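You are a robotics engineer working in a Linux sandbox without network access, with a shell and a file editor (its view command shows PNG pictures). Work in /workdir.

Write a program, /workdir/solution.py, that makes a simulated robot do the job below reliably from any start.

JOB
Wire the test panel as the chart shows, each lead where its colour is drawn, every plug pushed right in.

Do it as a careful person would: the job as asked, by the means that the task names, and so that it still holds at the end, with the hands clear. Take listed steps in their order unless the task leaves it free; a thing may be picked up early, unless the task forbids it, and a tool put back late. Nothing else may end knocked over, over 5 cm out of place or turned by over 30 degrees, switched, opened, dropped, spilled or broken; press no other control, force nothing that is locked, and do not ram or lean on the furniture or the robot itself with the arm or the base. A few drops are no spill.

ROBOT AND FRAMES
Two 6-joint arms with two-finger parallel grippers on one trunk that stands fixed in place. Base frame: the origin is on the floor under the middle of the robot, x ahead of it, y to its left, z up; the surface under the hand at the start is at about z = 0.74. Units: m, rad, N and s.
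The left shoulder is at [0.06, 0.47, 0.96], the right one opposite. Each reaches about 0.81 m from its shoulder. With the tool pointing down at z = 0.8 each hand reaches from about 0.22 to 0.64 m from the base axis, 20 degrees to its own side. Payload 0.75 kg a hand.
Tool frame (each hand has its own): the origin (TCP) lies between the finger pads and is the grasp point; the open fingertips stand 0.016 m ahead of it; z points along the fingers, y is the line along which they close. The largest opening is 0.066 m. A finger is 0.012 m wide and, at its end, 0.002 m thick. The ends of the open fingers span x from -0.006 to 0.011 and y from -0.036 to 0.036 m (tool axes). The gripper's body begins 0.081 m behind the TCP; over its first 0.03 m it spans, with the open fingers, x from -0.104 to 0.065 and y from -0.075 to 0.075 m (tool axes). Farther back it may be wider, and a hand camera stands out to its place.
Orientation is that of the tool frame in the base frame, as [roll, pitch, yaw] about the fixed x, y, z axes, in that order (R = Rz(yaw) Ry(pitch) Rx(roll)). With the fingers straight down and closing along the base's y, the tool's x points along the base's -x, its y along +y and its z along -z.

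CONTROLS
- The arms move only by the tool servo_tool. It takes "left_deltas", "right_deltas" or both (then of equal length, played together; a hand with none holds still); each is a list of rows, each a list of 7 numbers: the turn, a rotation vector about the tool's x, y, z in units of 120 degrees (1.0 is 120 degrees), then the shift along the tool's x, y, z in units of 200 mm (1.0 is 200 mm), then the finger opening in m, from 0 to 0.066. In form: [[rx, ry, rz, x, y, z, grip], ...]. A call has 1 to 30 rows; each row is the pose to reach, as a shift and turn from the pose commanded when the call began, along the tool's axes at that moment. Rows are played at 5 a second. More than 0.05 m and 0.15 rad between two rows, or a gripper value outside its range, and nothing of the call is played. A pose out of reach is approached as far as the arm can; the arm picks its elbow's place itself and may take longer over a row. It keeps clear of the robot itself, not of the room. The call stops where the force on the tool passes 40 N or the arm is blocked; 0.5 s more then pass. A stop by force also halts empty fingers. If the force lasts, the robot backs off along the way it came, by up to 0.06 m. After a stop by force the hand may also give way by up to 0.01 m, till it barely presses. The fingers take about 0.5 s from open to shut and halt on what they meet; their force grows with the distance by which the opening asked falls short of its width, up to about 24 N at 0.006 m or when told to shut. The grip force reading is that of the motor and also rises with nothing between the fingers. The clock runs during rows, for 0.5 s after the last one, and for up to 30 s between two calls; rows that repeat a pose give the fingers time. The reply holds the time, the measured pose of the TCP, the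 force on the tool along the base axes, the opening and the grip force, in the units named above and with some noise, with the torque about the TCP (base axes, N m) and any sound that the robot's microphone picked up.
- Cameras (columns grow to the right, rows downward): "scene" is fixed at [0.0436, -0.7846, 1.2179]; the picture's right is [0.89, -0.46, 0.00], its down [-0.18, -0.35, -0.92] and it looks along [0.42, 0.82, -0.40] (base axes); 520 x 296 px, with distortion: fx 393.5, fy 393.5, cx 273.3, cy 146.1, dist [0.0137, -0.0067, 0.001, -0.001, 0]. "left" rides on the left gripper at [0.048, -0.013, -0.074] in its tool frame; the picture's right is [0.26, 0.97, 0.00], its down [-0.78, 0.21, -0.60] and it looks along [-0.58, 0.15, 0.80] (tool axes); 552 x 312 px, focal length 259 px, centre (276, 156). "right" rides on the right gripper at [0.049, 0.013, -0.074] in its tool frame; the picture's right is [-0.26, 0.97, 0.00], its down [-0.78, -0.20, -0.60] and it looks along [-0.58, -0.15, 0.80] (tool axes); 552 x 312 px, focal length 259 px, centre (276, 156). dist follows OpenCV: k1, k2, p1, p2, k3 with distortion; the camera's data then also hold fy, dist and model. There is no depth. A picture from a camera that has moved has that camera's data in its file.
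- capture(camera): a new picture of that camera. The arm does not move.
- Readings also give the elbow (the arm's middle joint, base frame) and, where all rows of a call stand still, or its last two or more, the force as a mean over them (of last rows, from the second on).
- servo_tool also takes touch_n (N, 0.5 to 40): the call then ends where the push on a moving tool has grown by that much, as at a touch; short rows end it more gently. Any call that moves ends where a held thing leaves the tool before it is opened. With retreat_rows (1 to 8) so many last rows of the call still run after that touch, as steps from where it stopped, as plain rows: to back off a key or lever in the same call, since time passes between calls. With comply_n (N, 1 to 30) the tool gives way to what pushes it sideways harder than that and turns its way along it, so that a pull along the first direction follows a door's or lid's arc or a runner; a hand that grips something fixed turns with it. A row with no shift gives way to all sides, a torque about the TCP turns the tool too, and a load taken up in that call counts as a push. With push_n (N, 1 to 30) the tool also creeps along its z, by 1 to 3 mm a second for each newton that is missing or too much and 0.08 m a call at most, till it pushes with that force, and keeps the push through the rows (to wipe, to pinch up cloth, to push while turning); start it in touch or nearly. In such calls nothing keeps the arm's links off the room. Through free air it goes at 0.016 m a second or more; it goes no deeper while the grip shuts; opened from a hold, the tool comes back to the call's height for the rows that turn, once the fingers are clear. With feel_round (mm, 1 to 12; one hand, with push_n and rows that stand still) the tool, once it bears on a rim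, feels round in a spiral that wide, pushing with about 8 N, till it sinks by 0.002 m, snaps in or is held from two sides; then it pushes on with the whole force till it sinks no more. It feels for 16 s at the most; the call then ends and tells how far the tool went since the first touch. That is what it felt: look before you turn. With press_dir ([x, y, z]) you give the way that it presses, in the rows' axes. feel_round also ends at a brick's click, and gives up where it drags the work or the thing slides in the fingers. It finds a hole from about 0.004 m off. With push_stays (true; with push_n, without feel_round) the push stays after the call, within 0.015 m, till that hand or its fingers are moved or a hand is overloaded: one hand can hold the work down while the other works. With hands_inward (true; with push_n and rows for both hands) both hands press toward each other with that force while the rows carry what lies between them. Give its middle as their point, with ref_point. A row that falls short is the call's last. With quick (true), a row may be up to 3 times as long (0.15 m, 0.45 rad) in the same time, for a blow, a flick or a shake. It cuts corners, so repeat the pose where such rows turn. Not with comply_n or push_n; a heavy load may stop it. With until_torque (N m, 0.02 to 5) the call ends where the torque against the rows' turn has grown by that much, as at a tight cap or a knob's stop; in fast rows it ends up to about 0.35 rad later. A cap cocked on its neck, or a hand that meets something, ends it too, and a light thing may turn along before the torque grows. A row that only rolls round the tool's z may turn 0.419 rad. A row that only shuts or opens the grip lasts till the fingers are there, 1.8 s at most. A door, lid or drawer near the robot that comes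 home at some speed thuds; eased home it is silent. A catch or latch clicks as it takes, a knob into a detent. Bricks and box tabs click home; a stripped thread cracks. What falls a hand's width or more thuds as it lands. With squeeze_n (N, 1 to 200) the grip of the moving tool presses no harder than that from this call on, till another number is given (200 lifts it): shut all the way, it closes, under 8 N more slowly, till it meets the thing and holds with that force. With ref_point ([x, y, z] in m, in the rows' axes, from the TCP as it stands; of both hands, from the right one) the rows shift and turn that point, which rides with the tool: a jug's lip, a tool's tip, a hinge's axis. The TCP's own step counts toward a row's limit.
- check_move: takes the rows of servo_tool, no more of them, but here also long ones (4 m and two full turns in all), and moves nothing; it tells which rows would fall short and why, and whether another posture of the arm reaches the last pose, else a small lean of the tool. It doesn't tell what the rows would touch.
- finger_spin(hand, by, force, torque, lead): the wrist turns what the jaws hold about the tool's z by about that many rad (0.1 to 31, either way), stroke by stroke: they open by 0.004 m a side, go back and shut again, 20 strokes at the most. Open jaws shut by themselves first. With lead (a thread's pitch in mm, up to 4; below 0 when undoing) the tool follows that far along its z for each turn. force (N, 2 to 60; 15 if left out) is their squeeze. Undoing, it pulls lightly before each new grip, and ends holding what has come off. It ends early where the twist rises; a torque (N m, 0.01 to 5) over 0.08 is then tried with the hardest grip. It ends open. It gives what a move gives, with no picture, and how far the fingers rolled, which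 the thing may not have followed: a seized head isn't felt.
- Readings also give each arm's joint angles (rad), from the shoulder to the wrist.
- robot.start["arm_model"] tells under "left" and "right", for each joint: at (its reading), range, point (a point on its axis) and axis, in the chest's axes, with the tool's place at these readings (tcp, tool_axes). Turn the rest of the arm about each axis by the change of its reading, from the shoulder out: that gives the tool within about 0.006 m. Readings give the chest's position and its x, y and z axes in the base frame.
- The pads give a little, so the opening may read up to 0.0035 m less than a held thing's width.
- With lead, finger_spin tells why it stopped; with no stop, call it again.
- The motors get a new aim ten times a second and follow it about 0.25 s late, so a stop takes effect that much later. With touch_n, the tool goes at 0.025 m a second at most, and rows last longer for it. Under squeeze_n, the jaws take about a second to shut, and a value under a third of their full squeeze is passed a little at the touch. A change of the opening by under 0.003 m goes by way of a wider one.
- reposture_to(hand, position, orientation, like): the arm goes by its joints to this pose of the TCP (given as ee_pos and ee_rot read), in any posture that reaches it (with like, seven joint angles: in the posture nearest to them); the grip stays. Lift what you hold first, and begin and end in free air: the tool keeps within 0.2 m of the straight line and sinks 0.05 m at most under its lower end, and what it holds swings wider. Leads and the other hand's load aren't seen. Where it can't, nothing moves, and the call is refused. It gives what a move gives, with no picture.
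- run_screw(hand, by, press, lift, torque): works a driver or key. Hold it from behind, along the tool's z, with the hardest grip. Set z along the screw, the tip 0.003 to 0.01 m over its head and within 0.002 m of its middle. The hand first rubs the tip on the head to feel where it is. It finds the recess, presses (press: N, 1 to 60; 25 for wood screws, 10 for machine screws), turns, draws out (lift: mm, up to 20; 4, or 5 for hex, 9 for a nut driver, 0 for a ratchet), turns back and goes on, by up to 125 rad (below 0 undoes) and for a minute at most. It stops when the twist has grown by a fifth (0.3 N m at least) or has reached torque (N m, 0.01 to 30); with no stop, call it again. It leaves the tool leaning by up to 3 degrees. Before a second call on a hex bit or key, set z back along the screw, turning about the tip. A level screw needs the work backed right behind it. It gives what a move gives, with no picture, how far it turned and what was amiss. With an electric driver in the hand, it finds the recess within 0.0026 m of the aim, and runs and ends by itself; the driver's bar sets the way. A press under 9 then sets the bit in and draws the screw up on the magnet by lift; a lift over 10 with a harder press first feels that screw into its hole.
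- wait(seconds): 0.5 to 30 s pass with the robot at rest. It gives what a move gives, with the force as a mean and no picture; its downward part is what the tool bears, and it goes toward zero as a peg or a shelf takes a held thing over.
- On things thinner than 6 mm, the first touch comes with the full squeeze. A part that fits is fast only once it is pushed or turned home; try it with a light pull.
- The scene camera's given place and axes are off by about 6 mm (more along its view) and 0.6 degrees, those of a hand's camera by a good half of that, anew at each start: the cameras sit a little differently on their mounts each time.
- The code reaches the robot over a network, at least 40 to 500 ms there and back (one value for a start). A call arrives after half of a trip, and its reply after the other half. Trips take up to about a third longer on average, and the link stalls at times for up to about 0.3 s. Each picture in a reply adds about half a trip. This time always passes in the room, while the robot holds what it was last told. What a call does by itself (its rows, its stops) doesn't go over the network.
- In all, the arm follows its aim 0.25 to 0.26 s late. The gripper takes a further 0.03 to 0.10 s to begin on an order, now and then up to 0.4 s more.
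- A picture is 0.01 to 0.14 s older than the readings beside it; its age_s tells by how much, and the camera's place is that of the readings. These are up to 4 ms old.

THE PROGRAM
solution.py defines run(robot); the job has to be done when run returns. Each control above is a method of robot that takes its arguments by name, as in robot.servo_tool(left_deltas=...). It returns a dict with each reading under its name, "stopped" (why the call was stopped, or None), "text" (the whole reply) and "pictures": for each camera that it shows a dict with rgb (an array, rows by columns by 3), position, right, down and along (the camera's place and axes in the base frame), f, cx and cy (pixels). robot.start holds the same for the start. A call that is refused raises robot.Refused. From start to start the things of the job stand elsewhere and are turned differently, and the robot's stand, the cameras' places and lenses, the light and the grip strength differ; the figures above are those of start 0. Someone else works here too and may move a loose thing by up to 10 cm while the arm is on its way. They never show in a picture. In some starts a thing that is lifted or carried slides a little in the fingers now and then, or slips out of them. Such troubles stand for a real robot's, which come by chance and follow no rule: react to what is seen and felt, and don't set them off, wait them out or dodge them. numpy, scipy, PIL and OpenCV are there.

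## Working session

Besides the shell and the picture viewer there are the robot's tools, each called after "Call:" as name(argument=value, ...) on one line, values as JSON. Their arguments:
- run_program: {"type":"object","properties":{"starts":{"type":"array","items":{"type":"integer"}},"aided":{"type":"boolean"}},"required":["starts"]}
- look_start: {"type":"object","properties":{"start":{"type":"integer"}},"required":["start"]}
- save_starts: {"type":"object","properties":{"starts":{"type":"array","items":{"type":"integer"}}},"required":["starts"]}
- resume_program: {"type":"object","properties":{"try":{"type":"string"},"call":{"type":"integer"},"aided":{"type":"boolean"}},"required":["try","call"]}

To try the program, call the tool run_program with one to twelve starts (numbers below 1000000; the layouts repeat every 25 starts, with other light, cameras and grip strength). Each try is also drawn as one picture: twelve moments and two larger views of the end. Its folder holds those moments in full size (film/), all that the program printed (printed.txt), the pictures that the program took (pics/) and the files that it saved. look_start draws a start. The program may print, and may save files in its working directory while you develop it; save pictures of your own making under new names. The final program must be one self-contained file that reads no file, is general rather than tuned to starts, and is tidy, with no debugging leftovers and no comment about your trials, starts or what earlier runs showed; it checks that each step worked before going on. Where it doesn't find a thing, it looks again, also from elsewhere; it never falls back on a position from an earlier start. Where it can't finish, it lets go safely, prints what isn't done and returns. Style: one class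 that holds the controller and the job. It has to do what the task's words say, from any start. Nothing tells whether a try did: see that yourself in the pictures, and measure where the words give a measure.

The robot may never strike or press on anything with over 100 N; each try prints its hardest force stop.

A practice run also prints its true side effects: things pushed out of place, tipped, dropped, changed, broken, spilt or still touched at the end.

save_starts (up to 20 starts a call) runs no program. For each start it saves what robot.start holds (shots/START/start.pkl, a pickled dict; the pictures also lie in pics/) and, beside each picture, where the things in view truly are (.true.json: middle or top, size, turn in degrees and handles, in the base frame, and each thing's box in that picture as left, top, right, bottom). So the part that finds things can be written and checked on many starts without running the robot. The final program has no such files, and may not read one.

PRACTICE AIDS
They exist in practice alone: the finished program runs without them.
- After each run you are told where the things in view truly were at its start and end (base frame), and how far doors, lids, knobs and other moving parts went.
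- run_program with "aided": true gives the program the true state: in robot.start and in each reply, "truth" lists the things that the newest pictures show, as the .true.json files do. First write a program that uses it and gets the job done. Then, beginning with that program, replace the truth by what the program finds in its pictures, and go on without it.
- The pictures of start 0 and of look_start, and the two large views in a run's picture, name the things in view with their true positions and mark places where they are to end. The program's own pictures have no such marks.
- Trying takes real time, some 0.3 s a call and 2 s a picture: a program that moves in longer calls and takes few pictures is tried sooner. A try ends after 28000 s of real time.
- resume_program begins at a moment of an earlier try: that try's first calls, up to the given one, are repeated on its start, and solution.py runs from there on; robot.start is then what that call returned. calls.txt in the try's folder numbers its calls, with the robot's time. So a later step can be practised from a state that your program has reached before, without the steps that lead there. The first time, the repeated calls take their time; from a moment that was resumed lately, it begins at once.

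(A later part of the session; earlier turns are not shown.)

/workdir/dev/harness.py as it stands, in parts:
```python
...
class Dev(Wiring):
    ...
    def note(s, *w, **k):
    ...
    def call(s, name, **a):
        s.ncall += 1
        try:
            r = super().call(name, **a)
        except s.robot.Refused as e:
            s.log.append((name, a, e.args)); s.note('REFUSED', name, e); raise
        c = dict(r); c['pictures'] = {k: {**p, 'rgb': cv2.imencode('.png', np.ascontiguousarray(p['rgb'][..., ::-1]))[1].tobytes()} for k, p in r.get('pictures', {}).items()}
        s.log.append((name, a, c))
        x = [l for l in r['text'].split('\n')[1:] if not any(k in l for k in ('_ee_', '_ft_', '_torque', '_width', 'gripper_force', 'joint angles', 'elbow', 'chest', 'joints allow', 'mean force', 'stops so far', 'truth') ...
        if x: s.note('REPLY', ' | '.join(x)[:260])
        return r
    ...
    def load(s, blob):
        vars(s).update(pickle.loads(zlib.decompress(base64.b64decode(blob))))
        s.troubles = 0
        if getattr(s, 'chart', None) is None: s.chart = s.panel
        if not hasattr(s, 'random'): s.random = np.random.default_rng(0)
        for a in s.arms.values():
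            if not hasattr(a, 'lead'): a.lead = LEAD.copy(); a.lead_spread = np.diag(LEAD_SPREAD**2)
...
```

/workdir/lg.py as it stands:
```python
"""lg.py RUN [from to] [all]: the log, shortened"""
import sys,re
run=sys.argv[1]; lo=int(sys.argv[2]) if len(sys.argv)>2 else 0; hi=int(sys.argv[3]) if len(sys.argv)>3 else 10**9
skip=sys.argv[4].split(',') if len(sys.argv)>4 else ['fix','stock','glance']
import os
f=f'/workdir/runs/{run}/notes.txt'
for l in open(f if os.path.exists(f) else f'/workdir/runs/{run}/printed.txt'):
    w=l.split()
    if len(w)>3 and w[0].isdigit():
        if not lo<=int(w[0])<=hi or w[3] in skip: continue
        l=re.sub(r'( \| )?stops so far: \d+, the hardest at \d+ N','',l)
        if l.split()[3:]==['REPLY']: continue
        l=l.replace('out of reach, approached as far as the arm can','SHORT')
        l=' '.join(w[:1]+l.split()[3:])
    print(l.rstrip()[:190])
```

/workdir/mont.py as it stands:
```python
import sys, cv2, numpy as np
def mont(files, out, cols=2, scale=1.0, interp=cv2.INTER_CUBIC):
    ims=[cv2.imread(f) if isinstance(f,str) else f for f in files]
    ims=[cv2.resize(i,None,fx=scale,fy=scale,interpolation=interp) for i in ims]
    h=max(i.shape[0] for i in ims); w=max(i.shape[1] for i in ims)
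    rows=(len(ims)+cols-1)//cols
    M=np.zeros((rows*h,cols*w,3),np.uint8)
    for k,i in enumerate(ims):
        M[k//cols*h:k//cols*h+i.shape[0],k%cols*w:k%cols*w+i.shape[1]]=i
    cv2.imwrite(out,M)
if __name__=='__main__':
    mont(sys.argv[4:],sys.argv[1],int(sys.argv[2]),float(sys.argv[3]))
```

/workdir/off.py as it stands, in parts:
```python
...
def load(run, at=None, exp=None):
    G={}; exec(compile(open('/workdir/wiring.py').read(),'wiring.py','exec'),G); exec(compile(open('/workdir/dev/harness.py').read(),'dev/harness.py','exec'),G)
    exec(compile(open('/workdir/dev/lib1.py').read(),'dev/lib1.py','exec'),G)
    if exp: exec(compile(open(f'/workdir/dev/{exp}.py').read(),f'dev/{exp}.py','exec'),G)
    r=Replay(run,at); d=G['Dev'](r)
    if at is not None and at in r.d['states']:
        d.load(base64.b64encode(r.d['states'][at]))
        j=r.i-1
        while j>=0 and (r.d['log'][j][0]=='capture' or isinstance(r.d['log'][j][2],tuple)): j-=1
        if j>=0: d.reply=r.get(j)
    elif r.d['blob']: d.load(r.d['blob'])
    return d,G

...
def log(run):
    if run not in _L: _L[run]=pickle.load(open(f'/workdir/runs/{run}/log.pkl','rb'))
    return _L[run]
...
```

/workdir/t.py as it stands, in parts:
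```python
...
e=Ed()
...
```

View /workdir/v/a.png

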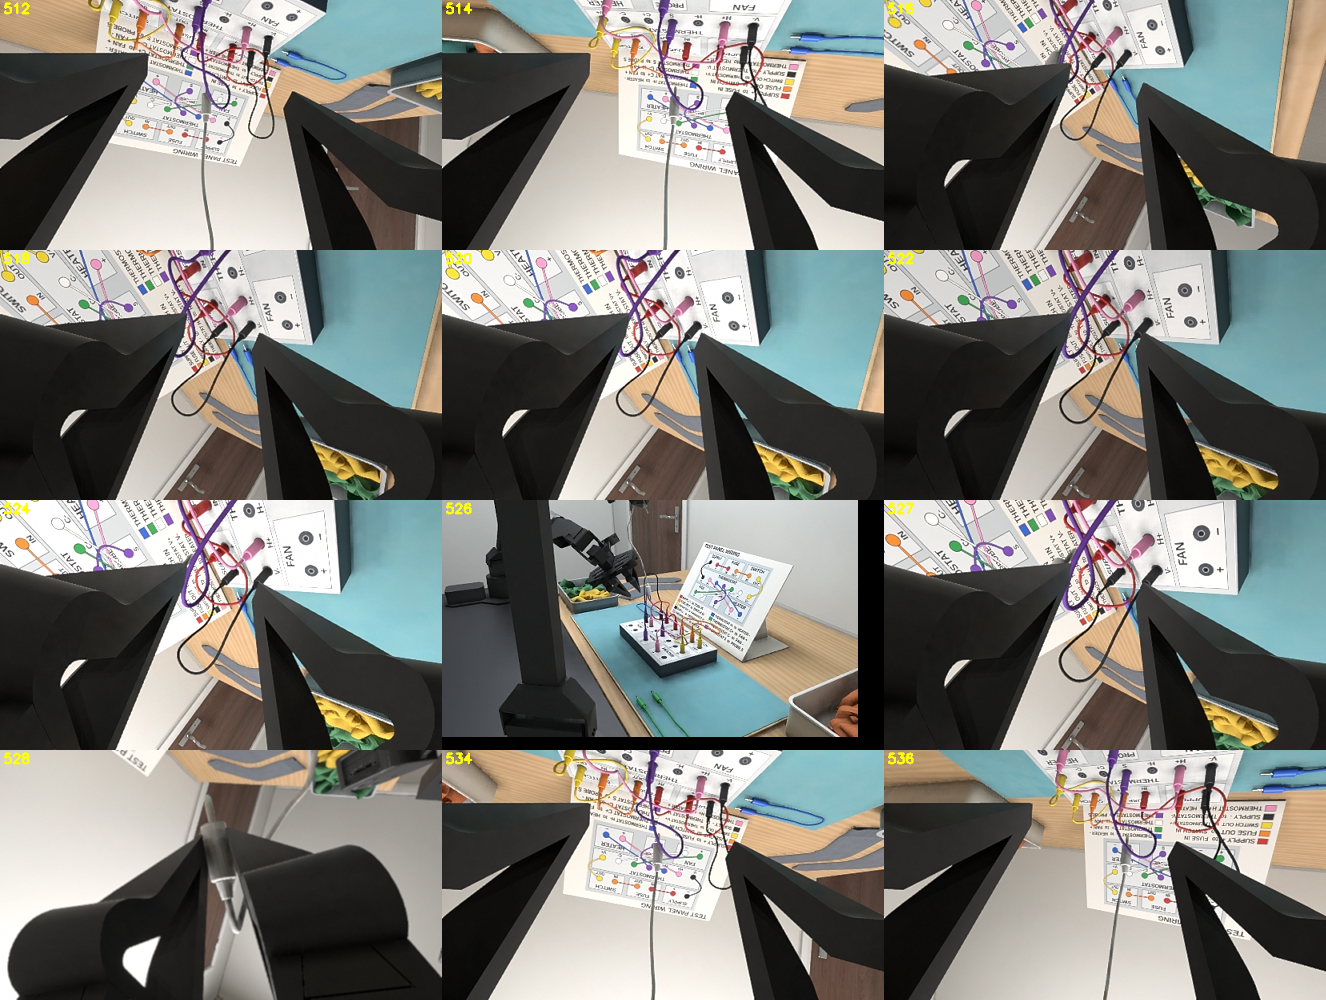

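```bash
cd /workdir && python lg.py 039_start8 202 390 fix,stock,glance,flat,width,hover,few,stereo,push,dip,rub | cut -c1-200; python off.py 039_start8 4 0.6 252-390
```

```text
202 SEAT 6 True -0.5 26 26
202 MARK (0, 6)
202 share {3: 'right', 4: 'right'} {('left', 3): inf, ('left', 4): inf, ('right', 3): 0.5, ('right', 4): 0.9}
207 found [([0.481, 0.135, 0.757], [-0.0, 1.0, 0.01], [0.82, 0.71]), ([0.481, 0.148, 0.752], [-0.02, -0.77, 0.64], [0.59, 0.48]), ([0.52, 0.141, 0.749], [0.11, 0.42, 0.9], [0.22, 0.75])]
207 pick (3, 4) left 4.319 48 [0.0037 -0.6691 -0.7432]
209 plug [0.4806 0.1336 0.755] [0.0017 1 -0] [0.5555] 0.8628 [-0.5702 -1.439 -0.1917] miss [-14.8 -1.1 42.9]
211 plug [0.4806 0.1336 0.755] [-0.0019 1 -0] [0.6097] 0.8552 [-0.0028 -0.087 0.0221] miss [-7.1 -1.5 13.4]
213 plug [0.4806 0.1336 0.755] [-0.0029 1 -0] [0.645] 0.8363 [-0.0314 -0.0085 -0.0202] miss [-1.9 1.5 1.2]
214 REPLY stopped in row 1 (left hand): the force on the tool passed its limit at 40 N (the readings are from after the stop); the commanded pose is now the measured one
217 hold left [21.8 0.3 30.1] 48.58 [0.4472] was [22.2 0 31.7] 47.7 [0.4472] 3.904
217 MARK (3, 4)
224 in air [([0.403, -0.011, 0.936], [0.04, -0.08, 1.0], [0.76, 0.89])]
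224 cable [19 -11 100] 0.6999 [2 0.5 0]
224 air grasp right 0.8806 50 0 [0.6991 -0.1908 -0.6891] 0.02801
226 plug [0.4019 -0.0106 0.9362] [0.0597 -0.0911 0.9941] [0.7184] 0.7103 [-0.7787 0.3698 0.2956] miss [1.2 1.7 40.8]
228 plug [0.4005 -0.0101 0.9368] [0.0295 -0.0795 0.9964] [0.7288] 0.754 [-1.398 0.4887 0.6807] miss [-1.5 0.1 11.6]
230 plug [0.4015 -0.0105 0.9364] [0.0481 -0.0874 0.995] [0.7864] 0.8561 [0.9677 -0.4225 -0.4112] miss [-0.6248 -1.082 0.5358]
232 hold right [24.8 -0.1 28] 50.18 [0.5747] was [25.2 -0 29.1] 49.26 [0.5747] 2.676
232 MARK (3, 4)
243 in air [([0.398, 0.022, 0.942], [0.28, 0.54, 0.8], [0.86, 0.76])]
243 air grasp left 1.332 85 0 [0.805 0.2323 -0.5459] False
245 plug [0.3993 0.0224 0.9423] [0.2623 0.5286 0.8073] [0.7595] 0.8101 [1.199 0.4026 0.3383] miss [-2.9 -2.4 43.5]
247 plug [0.399 0.0225 0.9425] [0.24 0.5167 0.8218] [0.818] 0.7965 [-0.2748 0.1453 0.192] miss [0.6 -0.4 16.3]
249 plug [0.3986 0.0222 0.9426] [0.2601 0.526 0.8098] [0.7854] 0.7515 [-0.3697 -0.3023 0.0708] miss [1.037 0.4721 -1.019]
251 MARK (3, 4)
251 insert 3 right -5
255 hold right [24.6 -0.3 28.1] 50.27 [0.5757] was [24.8 -0.1 28] 50.18 [0.5757] 0.4027
258 hold right [24.6 -0.2 28.1] 50.18 [0.577] was [24.6 -0.3 28.1] 50.27 [0.577] 0.1161
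265 hold right [24.1 -0.5 29] 49.18 [0.5834] was [23.8 -0.5 29.4] 48.88 [0.5834] 0.5147
267 REPLY heard: snap
272 SEAT 3 True -0.5 23.62 23.62
272 MARK (3, 4)
277 in air [([0.437, -0.029, 0.927], [-0.05, -0.15, 0.99], [0.63, 0.72])]
277 air grasp right 1.455 30 0 [0.2851 0.5621 -0.7764] False
279 plug [0.4466 -0.0138 0.9127] [-0.0832 -0.014 0.9964] [0.3916] 0.7747 [9.3 15.7 -14.1] miss [-8.6 -0.6 68.4]
281 plug [0.4468 -0.0169 0.9154] [-0.0996 0.0284 0.9946] [0.3322] 0.6395 [0.2 -3.1 2.7] miss [-0.9 1 10.4]
283 plug [0.4512 -0.0132 0.9155] [-0.0754 0.0983 0.9923] [0.2654] 0.5468 [4.4 3.7 0.1] miss [-0.4 0.8 8]
285 plug [0.4522 -0.0123 0.9154] [-0.0419 0.0453 0.9981] [0.3975] 0.6439 [1.05 0.9413 -0.1005] miss [1.2 1.3 3.4]
287 plug [0.4528 -0.0115 0.9142] [-0.0328 0.0635 0.9974] [0.4133] 0.629 [0.5565 0.8192 -1.218] miss [1.1 1.3 3.3]
289 hold right [34.2 0.1 11.4] 94.79 [0.3348] was [21.8 0 36.5] 35.56 [0.1431] 15.83
292 MARK (3, 4)
297 in air [([0.436, -0.034, 0.914], [-0.41, 0.72, 0.56], [0.7, 0.38]), ([0.432, -0.028, 0.923], [-0.31, 0.4, 0.86], [0.7, 0.34])]
297 TROUBLE a plug cannot be handed over
301 MARK (3, 4)
306 in air [([0.433, -0.034, 0.925], [-0.12, 0.13, 0.98], [0.55, 0.28])]
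306 air grasp left 1.622 85 0 [0.1978 -0.9782 0.0634] False
309 plug [0.436 -0.0443 0.9238] [-0.185 0.2178 0.9583] [0.2888] 0.3953 [3.3 -10.6 -0.8] miss [3.1 -2 59.4]
311 plug [0.4399 -0.0531 0.9213] [-0.1357 0.0693 0.9883] [0.287] 0.476 [3.9 -8.8 -2.5] miss [6.3 -1.5 19.5]
313 plug [0.4404 -0.0589 0.9216] [-0.2209 0.0378 0.9746] [0.1709] 0.4939 [0.5 -5.8 0.3] miss [0.9 -0 5.8]
315 plug [0.4401 -0.0585 0.9219] [-0.2437 0.0727 0.9671] [0.2054] 0.5243 [-0.317 0.3298 0.2963] miss [-0.4 -1 2.1]
316 TROUBLE the fingers missed a plug
321 MARK (3, 4)
326 in air [([0.438, -0.034, 0.927], [-0.04, 0.23, 0.97], [0.48, 0.46])]
326 air grasp left 1.398 85 0 [0.1882 -0.9706 0.1502] False
328 plug [0.4379 -0.0365 0.9255] [-0.0332 0.2308 0.9724] [0.3126] 0.3729 [0 -2.4 -1.6] miss [2.6 -1.3 47.7]
330 plug [0.4373 -0.0364 0.9206] [-0.07 0.231 0.9704] [0.2204] 0.3433 [-0.7 0.1 -4.9] miss [4.4 -2 14.3]
332 plug [0.4369 -0.0361 0.9124] [-0.0495 0.1941 0.9797] [0.3099] 0.4224 [-0.3 0.3 -8.2] miss [9.1 -1 -2.6]
334 plug [0.4358 -0.0337 0.9079] [-0.0504 0.3072 0.9503] [0.3028] 0.4678 [-1.1 2.4 -4.5] miss [4.7 0.4 -0.2]
336 plug [0.4423 -0.0513 0.9267] [-0.1636 0.2656 0.9501] [0.2496] 0.4942 [6.5 -17.6 18.7] miss [-16.6 5.2 21.7]
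337 TROUBLE the fingers did not get round a plug
341 MARK (3, 4)
346 in air []
348 in air []
350 in air [([0.431, -0.035, 0.921], [-0.79, 0.52, 0.31], [0.29, 0.64, 0.21, 0.18])]
350 TROUBLE a plug cannot be handed over
354 MARK (3, 4)
359 in air [([0.432, -0.036, 0.93], [-0.07, 0.34, 0.94], [0.4, 0.73])]
359 air grasp left 1.852 85 0 [0.0148 -0.9647 0.2628] False
361 plug [0.4329 -0.0417 0.9292] [-0.016 0.2532 0.9673] [0.278] 0.3082 [0.5 -5.4 -0.5] miss [3.9 -1.3 47.2]
363 plug [0.4329 -0.0652 0.9451] [-0.092 0.2253 0.9699] [0.1765] 0.3417 [0 -23.5 15.9] miss [-15 1.1 40.8]
365 plug [0.4451 -0.0873 0.9657] [-0.0752 0.297 0.9519] [0.208] 0.3669 [12.2 -22.1 20.6] miss [-19.5 3.2 33]
367 TROUBLE a plug is not where it was seen
371 REPLY stopped in row 2 (left hand): the force on the tool passed its limit at 40 N (the readings are from after the stop); the commanded pose is now the measured one
371 an arm did not get to its goal
371 MARK (3, 4)
376 in air [([0.437, -0.038, 0.925], [-0.47, 0.77, 0.43], [0.72, 0.31])]
376 TROUBLE a plug cannot be handed over
380 MARK (3, 4)
385 in air [([0.44, -0.042, 0.924], [-0.86, 0.39, 0.33], [0.26, 0.63])]
385 TROUBLE a plug cannot be handed over
```

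View /workdir/v/a.png

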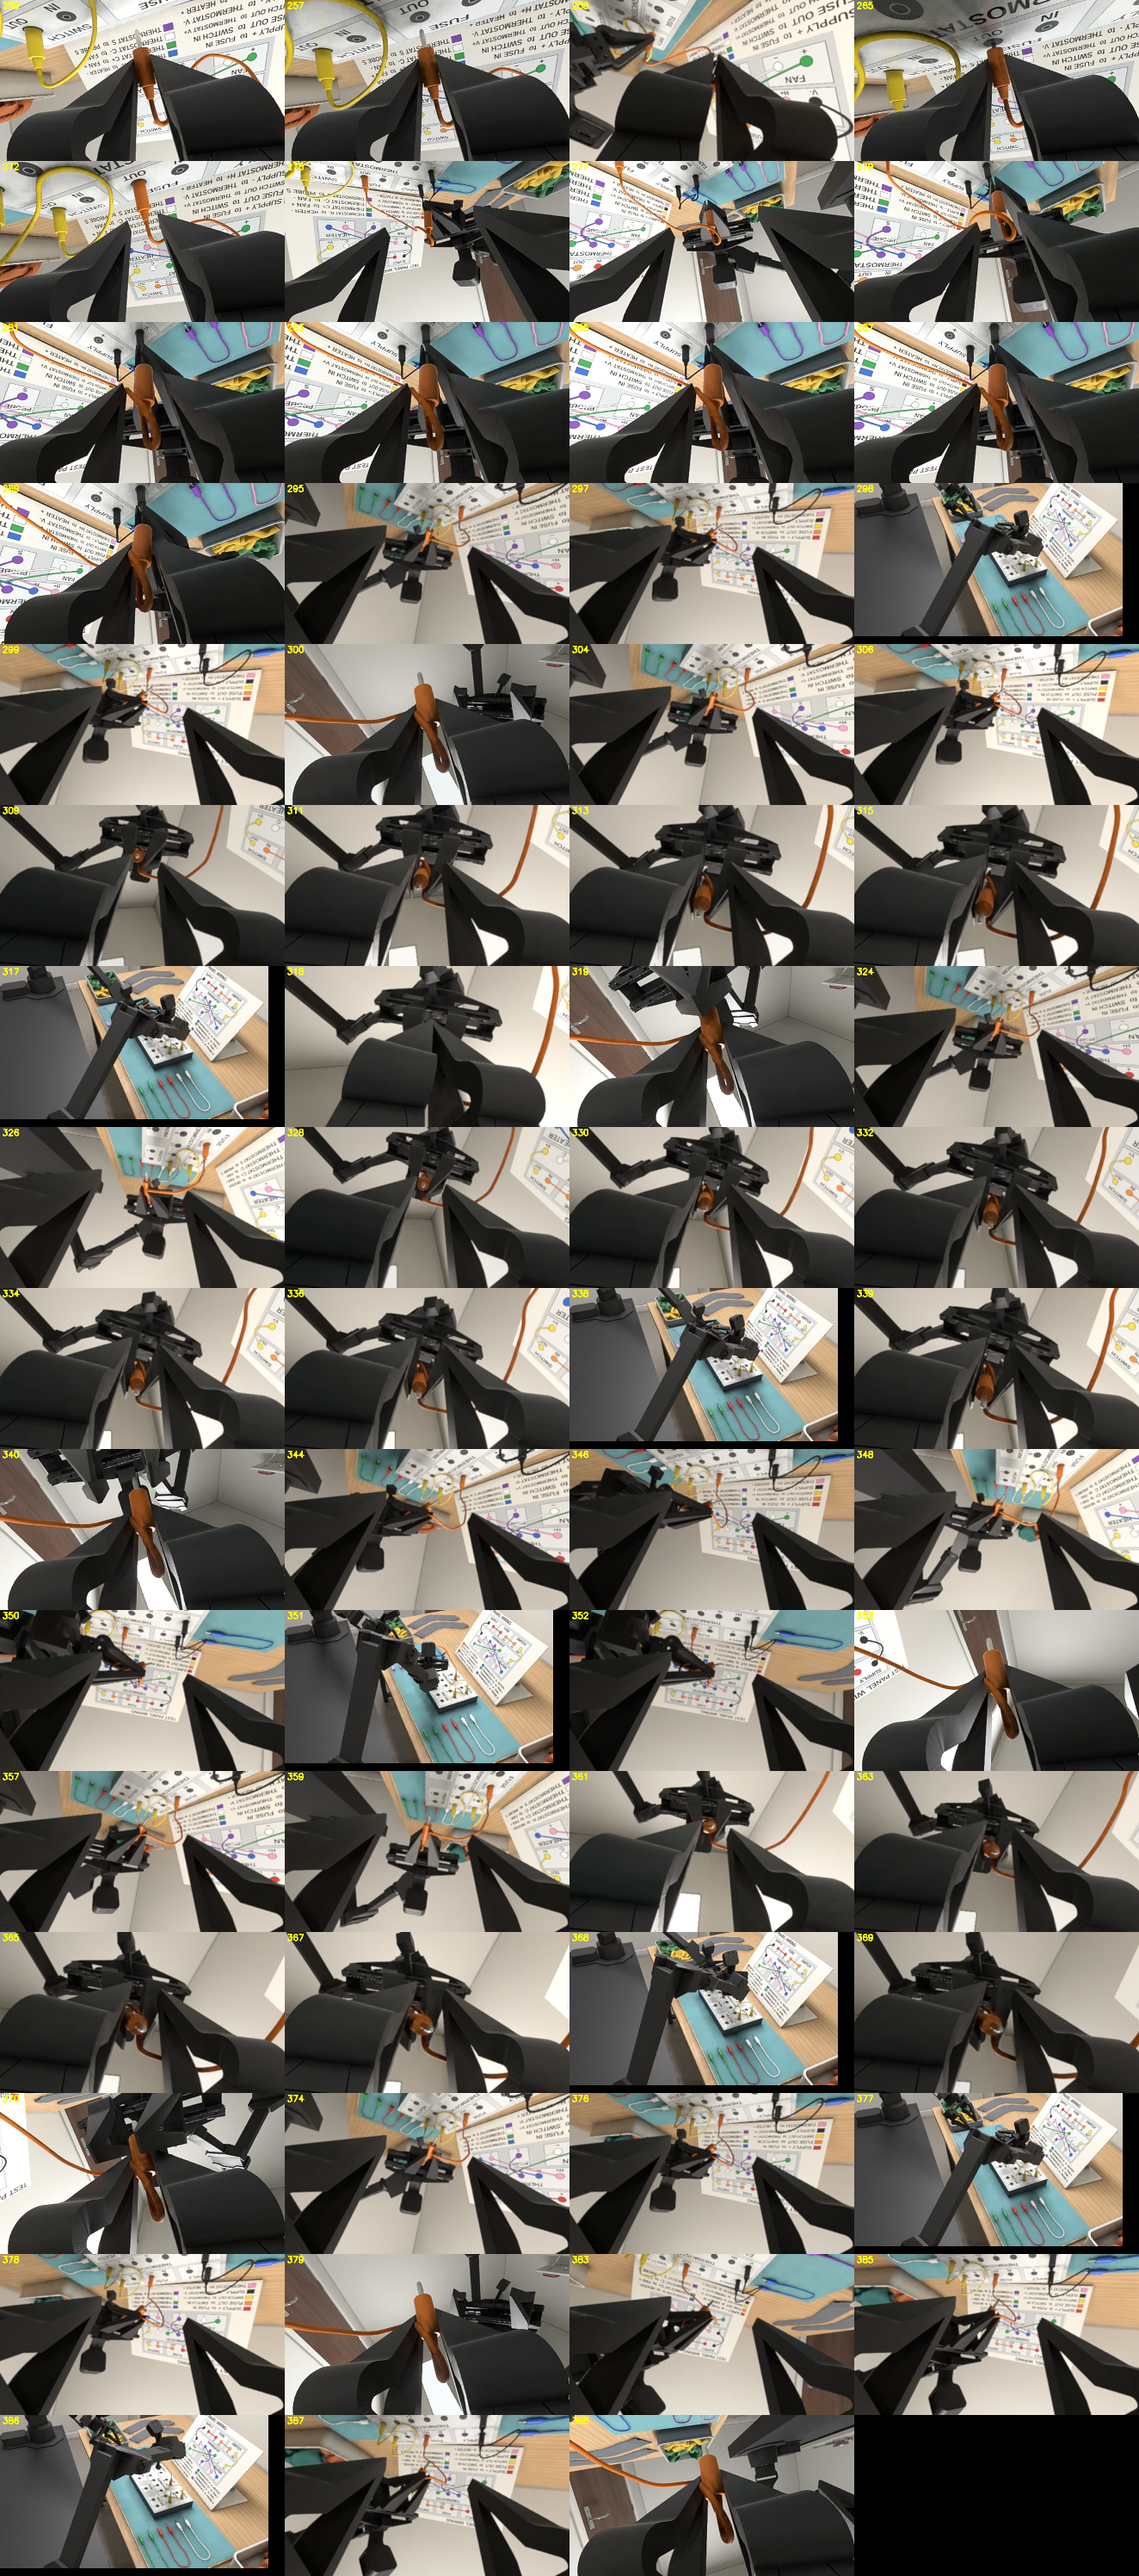

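```bash
cd /workdir && cat tr.py; python tr.py 039_start8 orange 272 302; python off.py 039_start8 2 1.2 275 277 279 287 289 300
```

```text
"""tr.py RUN colour from to: true plug centres at the captures"""
import off, sys, numpy as np
L=off.log(sys.argv[1])
for n in range(int(sys.argv[3]),min(int(sys.argv[4]),len(L['log'])+L['first'])+1):
    e=L['log'][n-1-L['first']]
    if e[0]=='capture': print(n,e[1]['camera'],[(x.get('centre'), x.get('tilt')) for x in (e[2].get('truth') or []) if sys.argv[2]+' test plug' in str(x)])
272 right [([0.593, 0.052, 0.914], 46), ([0.545, -0.099, 0.803], 1)]
275 right [([0.437, -0.03, 0.926], 11), ([0.545, -0.099, 0.803], 0)]
277 right [([0.437, -0.03, 0.925], 11), ([0.545, -0.099, 0.803], 0)]
279 right [([0.437, -0.03, 0.925], 11), ([0.545, -0.099, 0.803], 0)]
281 right [([0.438, -0.029, 0.925], 11), ([0.545, -0.099, 0.803], 0)]
283 right [([0.444, -0.024, 0.922], 12), ([0.545, -0.099, 0.803], 0)]
285 right [([0.448, -0.02, 0.919], 12), ([0.545, -0.099, 0.803], 0)]
287 right [([0.448, -0.019, 0.918], 12), ([0.545, -0.099, 0.803], 0)]
289 right [([0.449, -0.02, 0.916], 14), ([0.545, -0.099, 0.803], 0)]
295 left [([0.436, -0.04, 0.918], 61), ([0.545, -0.099, 0.803], 0)]
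297 left [([0.436, -0.04, 0.918], 61), ([0.545, -0.099, 0.803], 0)]
298 scene [([0.437, -0.04, 0.918], 61), ([0.545, -0.099, 0.803], 0)]
299 left [([0.437, -0.04, 0.918], 61), ([0.545, -0.099, 0.803], 0)]
300 right [([0.437, -0.04, 0.918], 61), ([0.545, -0.099, 0.803], 0)]
```

View /workdir/v/a.png

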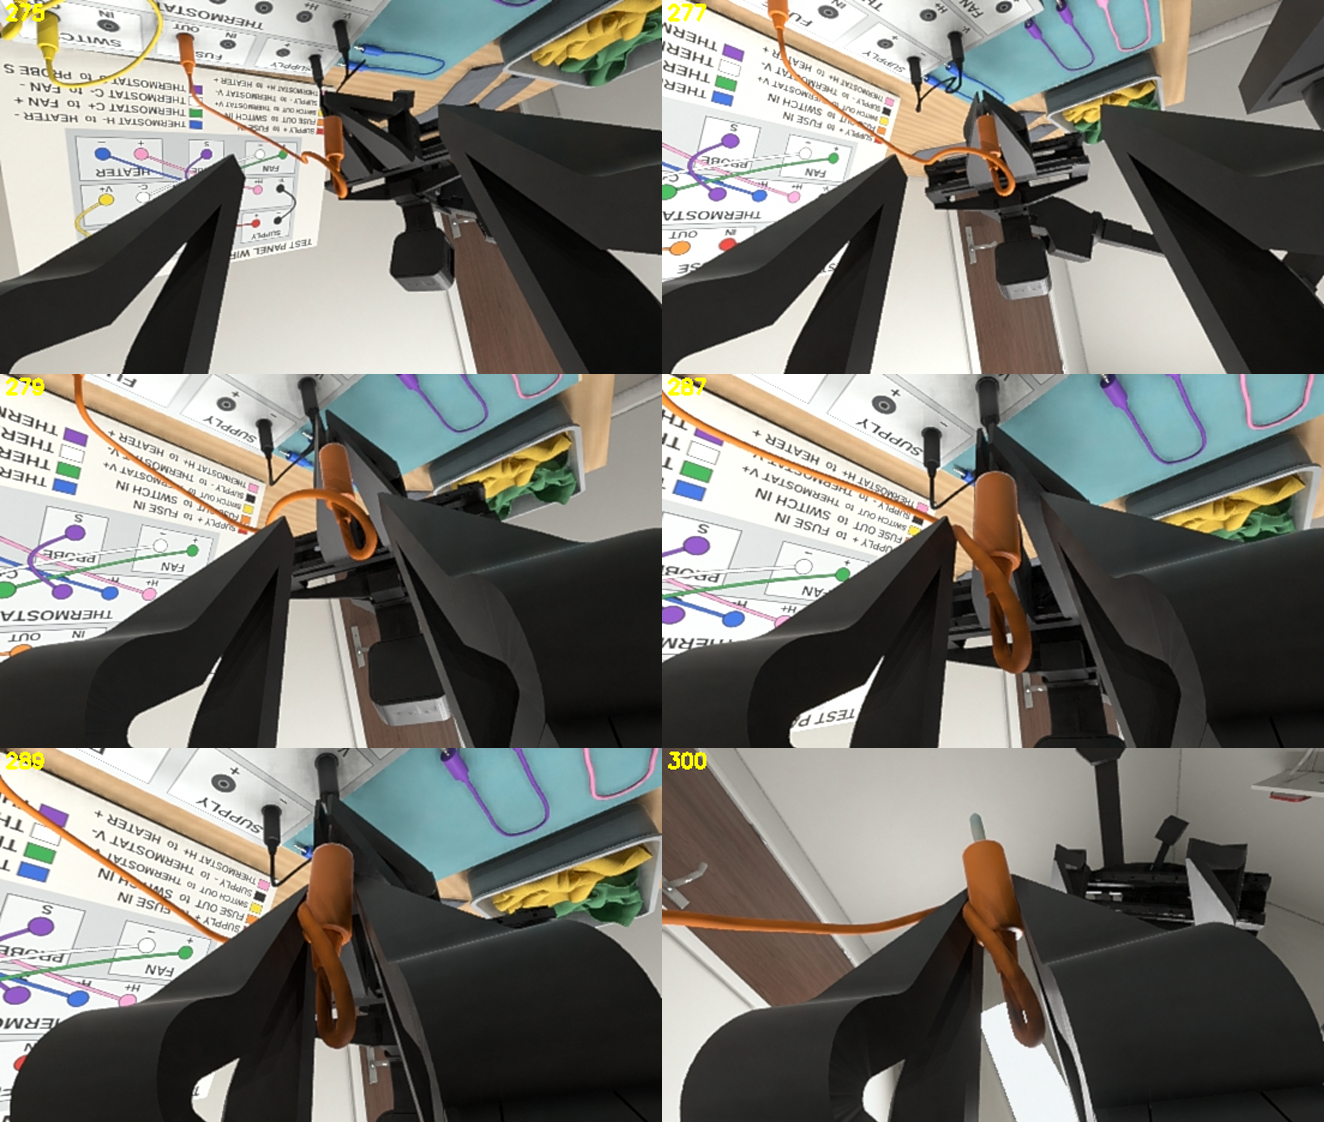

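```bash
cd /workdir && python lg.py 039_start21 119 280 fix,stock,glance,flat,width,hover,few,push,dip,rub | cut -c1-180;  python lg.py 039_start6 472 552 fix,stock,glance,flat,width,few | cut -c1-180
```

```text
119 SEAT 12 True 0 18.04 18.04
119 MARK (5, 12)
119 share {1: 'left', 2: 'left'} {('left', 1): 0.4, ('left', 2): 0.4, ('right', 1): inf, ('right', 2): inf}
124 found [([0.438, -0.146, 0.759], [-0.04, -0.99, 0.12], [0.68, 0.88]), ([0.398, -0.146, 0.758], [-0.04, -0.92, -0.38], [0.52, 0.89]), ([0.399, -0.157, 0.755], [-0.11, 0.77, 0.63]
124 pick (1, 2) right 4.321 48 [0.0067 0.6691 -0.7432]
126 plug [0.4381 -0.1438 0.7581] [-0.0088 -1 -0] [0.6001] 0.8852 [-0.2 2 -0] miss [-15.8 0.2 40.9]
128 plug [0.4375 -0.1442 0.7581] [-0.0085 -1 0.0001] [0.5954] 0.8881 [-0.6667 -0.3773 -0.0124] miss [-9.6 -2.9 12.4]
130 plug [0.4377 -0.144 0.758] [-0.0075 -1 0] [0.5654] 0.8794 [0.1935 0.1765 -0.0425] miss [-3.4 -2.2 0.6]
133 hold right [21.5 -0.2 28.9] 47.87 [0.5835] was [20.6 -0 31.2] 47.56 [0.5158] 2.084
133 MARK (1, 2)
140 in air [([0.426, 0.014, 0.936], [-0.05, 0.08, 1.0], [1.01, 1.01])]
140 cable [-24 9 100] 1.039 [1.7 0 0]
140 air grasp left 1.509 40 -0.3714 [0.6467 -0.394 -0.6531] 0.02097
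142 plug [0.4247 0.0144 0.936] [-0.0502 0.0676 0.9965] [0.7167] 0.956 [-0.9795 0.194 0.3858] miss [-0.1 2.3 44.6]
144 plug [0.4243 0.0144 0.9362] [-0.0459 0.0712 0.9964] [0.7091] 0.9506 [-0.4587 0.0756 0.2318] miss [1.3 0.6 15]
146 plug [0.4239 0.0144 0.9364] [-0.05 0.0734 0.996] [0.7117] 0.9251 [-0.3887 -0.0213 0.2082] miss [0.1276 0.312 1.036]
148 hold left [21.2 -0.7 34.3] 37.42 [0.4673] was [22.7 0 32.8] 40.18 [0.4673] 2.023
148 MARK (1, 2)
159 in air [([0.373, 0.008, 0.943], [-0.46, -0.43, 0.78], [0.87, 0.58])]
159 air grasp right 4.046 85 0 [-0.5514 0.834 0.0218] False
162 plug [0.3689 0.0222 0.948] [-0.487 -0.49 0.723] [0.5716] 0.8094 [-4.3 13.8 5] miss [-4.1 -7.7 56]
164 plug [0.3614 0.0281 0.9543] [-0.5219 -0.5021 0.6896] [0.2254] 0.3535 [-7.5 5.9 6.3] miss [-6.4 0.6 23.8]
166 plug [0.3571 0.0259 0.9556] [-0.6011 -0.5189 0.6078] [0.2075] 0.5538 [-4.3 -2.2 1.3] miss [-8.6 -1.6 -1.3]
168 plug [0.3395 0.0375 0.9721] [-0.5875 -0.5039 0.6332] [0.2048] 0.5297 [-17.5 11.7 16.5] miss [-19.1 -2.8 18.7]
170 plug [0.3412 0.0445 0.9698] [-0.4918 -0.4422 0.7501] [0.1448] 0.5543 [1.7 7 -2.3] miss [4.1 2.3 4]
171 TROUBLE the fingers did not get round a plug
175 MARK (1, 2)
183 in air [([0.408, -0.008, 0.877], [0.13, -0.09, 0.99], [0.98, 0.99])]
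183 air grasp right 1.19 85 0 [0.9657 -0.1294 -0.2252] False
185 plug [0.404 -0.0102 0.8798] [0.12 -0.0942 0.9883] [0.6983] 0.6436 [-3.9 -2 3.3] miss [-3.1 0.1 35.5]
187 plug [0.404 -0.0105 0.8806] [0.1048 -0.0814 0.9912] [0.8233] 0.4595 [-0.0007 -0.3079 0.7418] miss [-3.1 1.3 12.7]
189 plug [0.4036 -0.0108 0.881] [0.1051 -0.0843 0.9909] [0.8238] 0.4276 [-0.4118 -0.2854 0.4386] miss [0.7938 -1.037 -1.099]
191 MARK (1, 2)
191 insert 1 left -65
195 hold left [27.8 0.1 18.3] 69.33 [0.4053] was [21.2 -0.7 34.3] 37.42 [0.2208] 10.47
198 hold left [29.2 0.2 18.6] 69.67 [0.3208] was [27.8 0.1 18.3] 69.33 [0.3208] 4.068
198 stereo [29.7 0.7 18.4] 69.48 [0.208 0.2432] moved [0.5072 0.5131 -0.1676]
203 hold left [30.1 0 18.8] 68.68 [0.2666] was [29.7 0.7 18.4] 69.48 [0.2666] 2.141
206 hold left [29.8 -0 18.4] 69.55 [0.3244] was [29.7 0.7 18.4] 69.48 [0.3244] 0.7946
208 hold left [29.9 -0.1 18.6] 68.96 [0.2849] was [29.7 0.7 18.4] 69.48 [0.2849] 1.455
210 hold left [29.7 0.1 18.2] 69.75 [0.3135] was [29.7 0.7 18.4] 69.48 [0.3135] 0.342
212 hold left [24.2 0.1 47.2] 22.86 [0.3974] was [29.7 0.7 18.4] 69.48 [0.314] 44.52
212 pull [17 -30.1 -3.5] [2.7, -0.9, -6.4]
216 hold left [26.7 -0.1 -2.5] 122.7 [0.3646] was [24.2 0.1 47.2] 22.86 [0.1735] 38.52
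216 stereo [26.7 -0.9 -2.9] 123.6 [0.5114 0.1731] moved [0.0157 -0.7917 -0.343]
216 TROUBLE the left arm cannot reach [0.541 0.152 0.827]
219 MARK (1, 2)
228 in air [([0.415, 0.02, 0.942], [0.86, -0.36, 0.36], [0.84, 0.9])]
228 cable [-2 20 100] 0.9962 [1.8 0.5 0]
228 TROUBLE a plug cannot be handed over
232 MARK (1, 2)
239 in air [([0.411, 0.028, 0.949], [0.86, -0.3, 0.4], [0.83, 0.88])]
239 cable [-5 17 100] 1.07 [1.5 0.5 0]
239 TROUBLE a plug cannot be handed over
243 MARK (1, 2)
250 in air [([0.411, 0.029, 0.944], [0.87, -0.28, 0.41], [0.91, 0.9])]
250 cable [-1 19 100] 1.062 [1.7 0.5 0]
250 TROUBLE a plug cannot be handed over
254 MARK (1, 2)
261 in air [([0.411, 0.03, 0.949], [0.87, -0.28, 0.41], [0.79, 0.87])]
261 cable [-1 18 100] 1.029 [1.7 0.5 0]
261 TROUBLE a plug cannot be handed over
265 MARK (1, 2)
272 in air [([0.411, 0.032, 0.942], [0.87, -0.27, 0.41], [0.76, 0.91])]
272 cable [-1 19 100] 1.032 [1.7 0.5 0]
272 air grasp left 3.582 50 -0.3714 [-0.5707 -0.5494 -0.6103] 0.04257
274 TROUBLE a plug is not where it was seen
472 SEAT 16 True 0.25 19.17 19.17
472 MARK (7, 16)
472 share {8: 'left', 17: 'right'} {('left', 8): 1.3, ('left', 17): 1.3, ('right', 8): 1.6, ('right', 17): 0.6}
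477 found [([0.506, 0.234, 0.761], [0.01, 0.99, -0.11], [0.76, 0.84]), ([0.545, 0.228, 0.762], [-0.23, 0.77, 0.59], [0.68, 0.67]), ([0.509, 0.236, 0.749], [-0.06, 0.92, 0.39], [0.4
477 pick (8, 17) left 1.558 48 [0.0299 -0.0987 -0.9947]
479 plug [0.5475 0.2336 0.757] [-0.1577 0.9875 -0] [0.2468] 0.5431 [2.7 5.5 -5.2] miss [-6.3 -4.2 48.2]
481 plug [0.5463 0.2335 0.757] [0.0013 1 -0] [0.286] 0.6961 [-1.168 -0.1241 -0.0092] miss [0.9 -0.5 13.3]
483 plug [0.5464 0.2331 0.757] [-0.0022 1 -0] [0.2919] 0.6959 [0.0795 -0.3064 0.0188] miss [-0.294 1.08 0.4572]
486 hold left [34.4 -0.1 13.1] 81.51 [0.4979] was [32.2 0 13.8] 83.93 [0.4466] 7.182
486 MARK (8, 17)
493 in air [([0.388, -0.041, 0.912], [-0.06, 0.0, 1.0], [0.96, 0.98])]
493 cable [-19 2 100] 0.8633 [1.8 0.5 0]
493 air grasp right 1.615 45 0.3714 [0.7404 0.2713 -0.615] 0.02202
495 plug [0.3871 -0.0407 0.9127] [-0.0349 -0.001 0.9994] [0.7535] 0.9672 [-0.4767 -0.02 0.1814] miss [0.4 -1.1 44.8]
497 plug [0.3849 -0.041 0.9143] [-0.038 -0.001 0.9993] [0.7051] 0.9703 [-2.2 -0.3 1.6] miss [-0.3 -0.5 12.1]
499 plug [0.3866 -0.0407 0.9134] [-0.0359 -0.0009 0.9994] [0.7253] 0.9495 [1.7 0.3 -0.9] miss [-0.5 -0.7 1.7]
501 hold right [22.8 0.2 30.8] 44.28 [0.5625] was [23.6 -0 32] 44.49 [0.5625] 4.022
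501 MARK (8, 17)
501 insert 8 left 0
505 hold left [34.5 0.3 13] 82.04 [0.4897] was [34.4 -0.1 13.1] 81.51 [0.4897] 0.3916
508 hold left [34.3 0.3 12.6] 82.77 [0.5522] was [34.5 0.3 13] 82.04 [0.5522] 0.8755
508 hold right [22.7 -0.1 30.6] 43.02 [0.4362] was [22.8 0.2 30.8] 44.28 [0.4362] 0.6343
508 no stereo [False, True]
515 hover [2.5 -2.7 9.8] 1.415 1.4
516 dip [3.2 -3.2 10.8] [-13.4, 17.9, 26.6]
517 rub [3.3 -4.8 10.7] [1.2, -4.3, 6.8]
518 dip [3.5 -4.8 11.2] [-10.2, 13.4, 26.1]
522 hold left [34.3 0.3 13.1] 82.64 [0.5385] was [34.5 0.3 13] 82.04 [0.5385] 0.4525
522 hold right [23 0 30] 42.27 [0.4562] was [22.8 0.2 30.8] 44.28 [0.3809] 0.5026
522 no stereo [False, True]
528 hover [0.4 -2 6.8] 0.422 1.25
529 dip [0.1 0.4 -3.7] [0.4, 0.0, 4.0]
531 hold left [34.6 0.4 12.7] 82.84 [0.3948] was [34.5 0.3 13] 82.04 [0.3948] 0.5876
531 push 0 [0.1 -0.2 -7.4] [-5.1, 8.6, 7.4]
532 push 3 [1.2 -0.6 -12.5] [-8.5, 11.3, 14.5]
534 hold left [34.4 0.5 13] 82.38 [0.4093] was [34.5 0.3 13] 82.04 [0.4093] 0.4505
534 push 7 [0.9 -0.5 -12.5] [-3.7, 1.4, 13.7]
536 hold left [11.2 0.1 49.7] 7.361 [0.4373] was [34.5 0.3 13] 82.04 [0.3177] 37.27
536 push 11 [40.1 -0.6 3.5] [-2.0, 1.2, 20.5]
538 REPLY left hand SHORT: row 13 (row 13: the arm would meet the other arm; short by 0.002 m and 0.07 rad)
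538 TROUBLE an arm did not get to its goal
542 REPLY left hand SHORT: row 1 (row 1: the arm would meet the other arm; short by 0.032 m and 0.017 rad)
542 an arm did not get to its goal
542 MARK (8, 17)
542 insert 8 left -80
543 REPLY left hand SHORT: row 1 (row 1: the arm would meet the other arm; short by 0.014 m and 0.0 rad)
543 TROUBLE an arm did not get to its goal
546 MARK (8, 17)
546 insert 8 left -85
547 TROUBLE the robot refused a step: row 1 steps farther than a row can; nothing moved
550 MARK (8, 17)
550 insert 8 left -95
551 TROUBLE the robot refused a step: row 1 steps farther than a row can; nothing moved
```

```bash
cd /workdir && python tr.py 039_start21 red 146 228 | cut -c1-100; python off.py 039_start21 4 0.6 148 157 159 162 166 172 173 174 181 183 189 195 198 206 212 215
```

```text
146 left [([0.427, 0.017, 0.931], 6), ([0.421, -0.021, 1.17], 26)]
148 left [([0.43, 0.013, 0.931], 27), ([0.421, -0.021, 1.17], 26)]
157 right [([0.421, 0.025, 1.167], 32), ([0.375, 0.012, 0.939], 40)]
159 right [([0.421, 0.025, 1.167], 32), ([0.375, 0.012, 0.939], 40)]
162 right [([0.422, 0.024, 1.167], 32), ([0.382, 0.014, 0.938], 41)]
164 right [([0.422, 0.024, 1.167], 32), ([0.381, 0.015, 0.938], 42)]
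166 right [([0.422, 0.024, 1.167], 32), ([0.378, 0.016, 0.938], 41)]
168 right [([0.422, 0.024, 1.167], 32), ([0.378, 0.015, 0.939], 42)]
170 right [([0.422, 0.024, 1.167], 32), ([0.373, 0.022, 0.943], 44)]
172 scene [([0.422, 0.024, 1.167], 32), ([0.378, 0.025, 0.939], 44)]
173 left [([0.422, 0.023, 1.167], 32), ([0.378, 0.025, 0.939], 44)]
174 right [([0.422, 0.023, 1.167], 32), ([0.378, 0.025, 0.94], 44)]
181 right [([0.42, 0.03, 1.17], 90), ([0.406, -0.005, 0.873], 8)]
183 right [([0.42, 0.03, 1.171], 90), ([0.405, -0.006, 0.874], 8)]
185 right [([0.42, 0.031, 1.172], 90), ([0.405, -0.007, 0.876], 8)]
187 right [([0.42, 0.031, 1.173], 90), ([0.405, -0.008, 0.877], 8)]
189 right [([0.42, 0.031, 1.173], 90), ([0.404, -0.008, 0.877], 8)]
191 right [([0.42, 0.031, 1.173], 90), ([0.405, -0.007, 0.877], 8)]
195 left [([0.546, 0.146, 0.844], 101), ([0.415, 0.116, 0.939], 45)]
197 left [([0.546, 0.141, 0.824], 70), ([0.415, 0.117, 0.939], 45)]
198 right [([0.546, 0.141, 0.824], 70), ([0.415, 0.117, 0.939], 45)]
203 left [([0.548, 0.141, 0.803], 70), ([0.416, 0.117, 0.939], 45)]
206 left [([0.549, 0.139, 0.8], 81), ([0.416, 0.117, 0.939], 45)]
208 left [([0.549, 0.139, 0.8], 82), ([0.416, 0.117, 0.939], 45)]
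210 left [([0.548, 0.14, 0.799], 82), ([0.416, 0.117, 0.939], 45)]
212 left [([0.552, 0.138, 0.816], 83), ([0.416, 0.117, 0.938], 45)]
215 left [([0.547, 0.141, 0.842], 130), ([0.416, 0.117, 0.938], 45)]
216 right [([0.548, 0.14, 0.842], 130), ([0.416, 0.117, 0.938], 45)]
217 scene [([0.548, 0.14, 0.842], 130), ([0.416, 0.117, 0.938], 45)]
218 left [([0.548, 0.14, 0.842], 130), ([0.416, 0.117, 0.938], 45)]
219 right [([0.548, 0.14, 0.843], 130), ([0.416, 0.118, 0.938], 45)]
226 left [([0.413, 0.023, 0.94], 70), ([0.416, -0.007, 1.185], 41)]
228 left [([0.413, 0.023, 0.94], 70), ([0.416, -0.007, 1.185], 41)]
```

View /workdir/v/a.png

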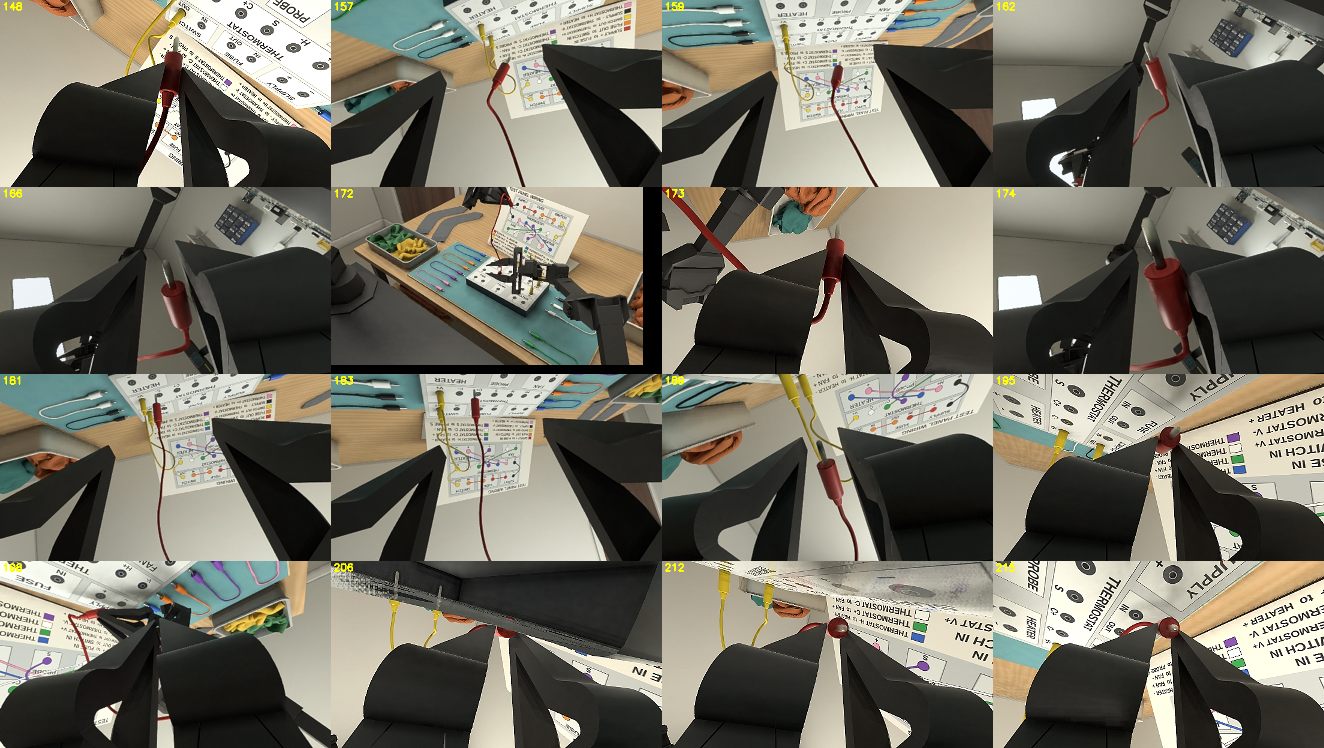

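```bash
cd /workdir && python tr.py 039_start6 blue 474 541 | cut -c1-100 | sed -n '1,3p;6p;12,30p'; python off.py 039_start6 4 0.6 475 477 479 486 505 508 531 534 536 539 540 541
```

```text
477 right []
480 left []
482 left []
488 left []
504 right []
506 right []
510 left []
512 left []
513 right []
526 left []
527 right []
536 left []
539 left []
541 left []Traceback (most recent call last):
  File "/workdir/off.py", line 70, in <module>
    show(run,ns,int(sys.argv[2]),float(sys.argv[3]))
    ~~~~^^^^^^^^^^^^^^^^^^^^^^^^^^^^^^^^^^^^^^^^^^^^
  File "/workdir/off.py", line 51, in show
    im=pic(run,n).copy(); cv2.putText(im,str(n),(4,16),0,0.55,(0,255,255),2); ims.append(im)
       ~~~^^^^^^^
  File "/workdir/off.py", line 40, in pic
    L=log(run); p=list(L['log'][n-1-L['first']][2]['pictures'].values())[0]
                  ~~~~~~~~~~~~~~~~~~~~~~~~~~~~~~~~~~~~~~~~~~~~~~~~~~~~~~^^^
IndexError: list index out of range
```

```bash
cd /workdir && sed -i 's/except s.robot.Refused as e:\n            s.log/XX/' dev/harness.py && python - <<'E'
s=open('dev/harness.py').read()
s=s.replace("        except s.robot.Refused as e:\n            s.log.append((name, a, e.args)); s.note('REFUSED', name, e); raise","        except Trouble as e:\n            if isinstance(e.__cause__, s.robot.Refused): s.log.append((name, a, e.args))\n            raise")
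open('dev/harness.py','w').write(s)
import pickle
p='runs/039_start6/log.pkl'; d=pickle.load(open(p,'rb')); print(d['first']); d['first']=0; pickle.dump(d,open(p,'wb'))
E
python tr.py 039_start6 blue 474 541 | cut -c1-100 | sed -n '1,3p;6p;12,30p'; python off.py 039_start6 4 0.6 475 477 479 486 505 508 531 534 536 539 540 541
```

```text
5
475 left []
477 left []
479 left []
486 left []
501 right []
505 left []
507 left []
508 right []
521 left []
522 right []
531 left []
534 left []
536 left []
539 scene [([0.401, -0.029, 0.921], 23), ([0.44, 0.062, 0.828], 10)]
540 left [([0.401, -0.029, 0.921], 23), ([0.44, 0.062, 0.828], 10)]
541 right [([0.401, -0.029, 0.921], 23), ([0.44, 0.062, 0.828], 10)]
```

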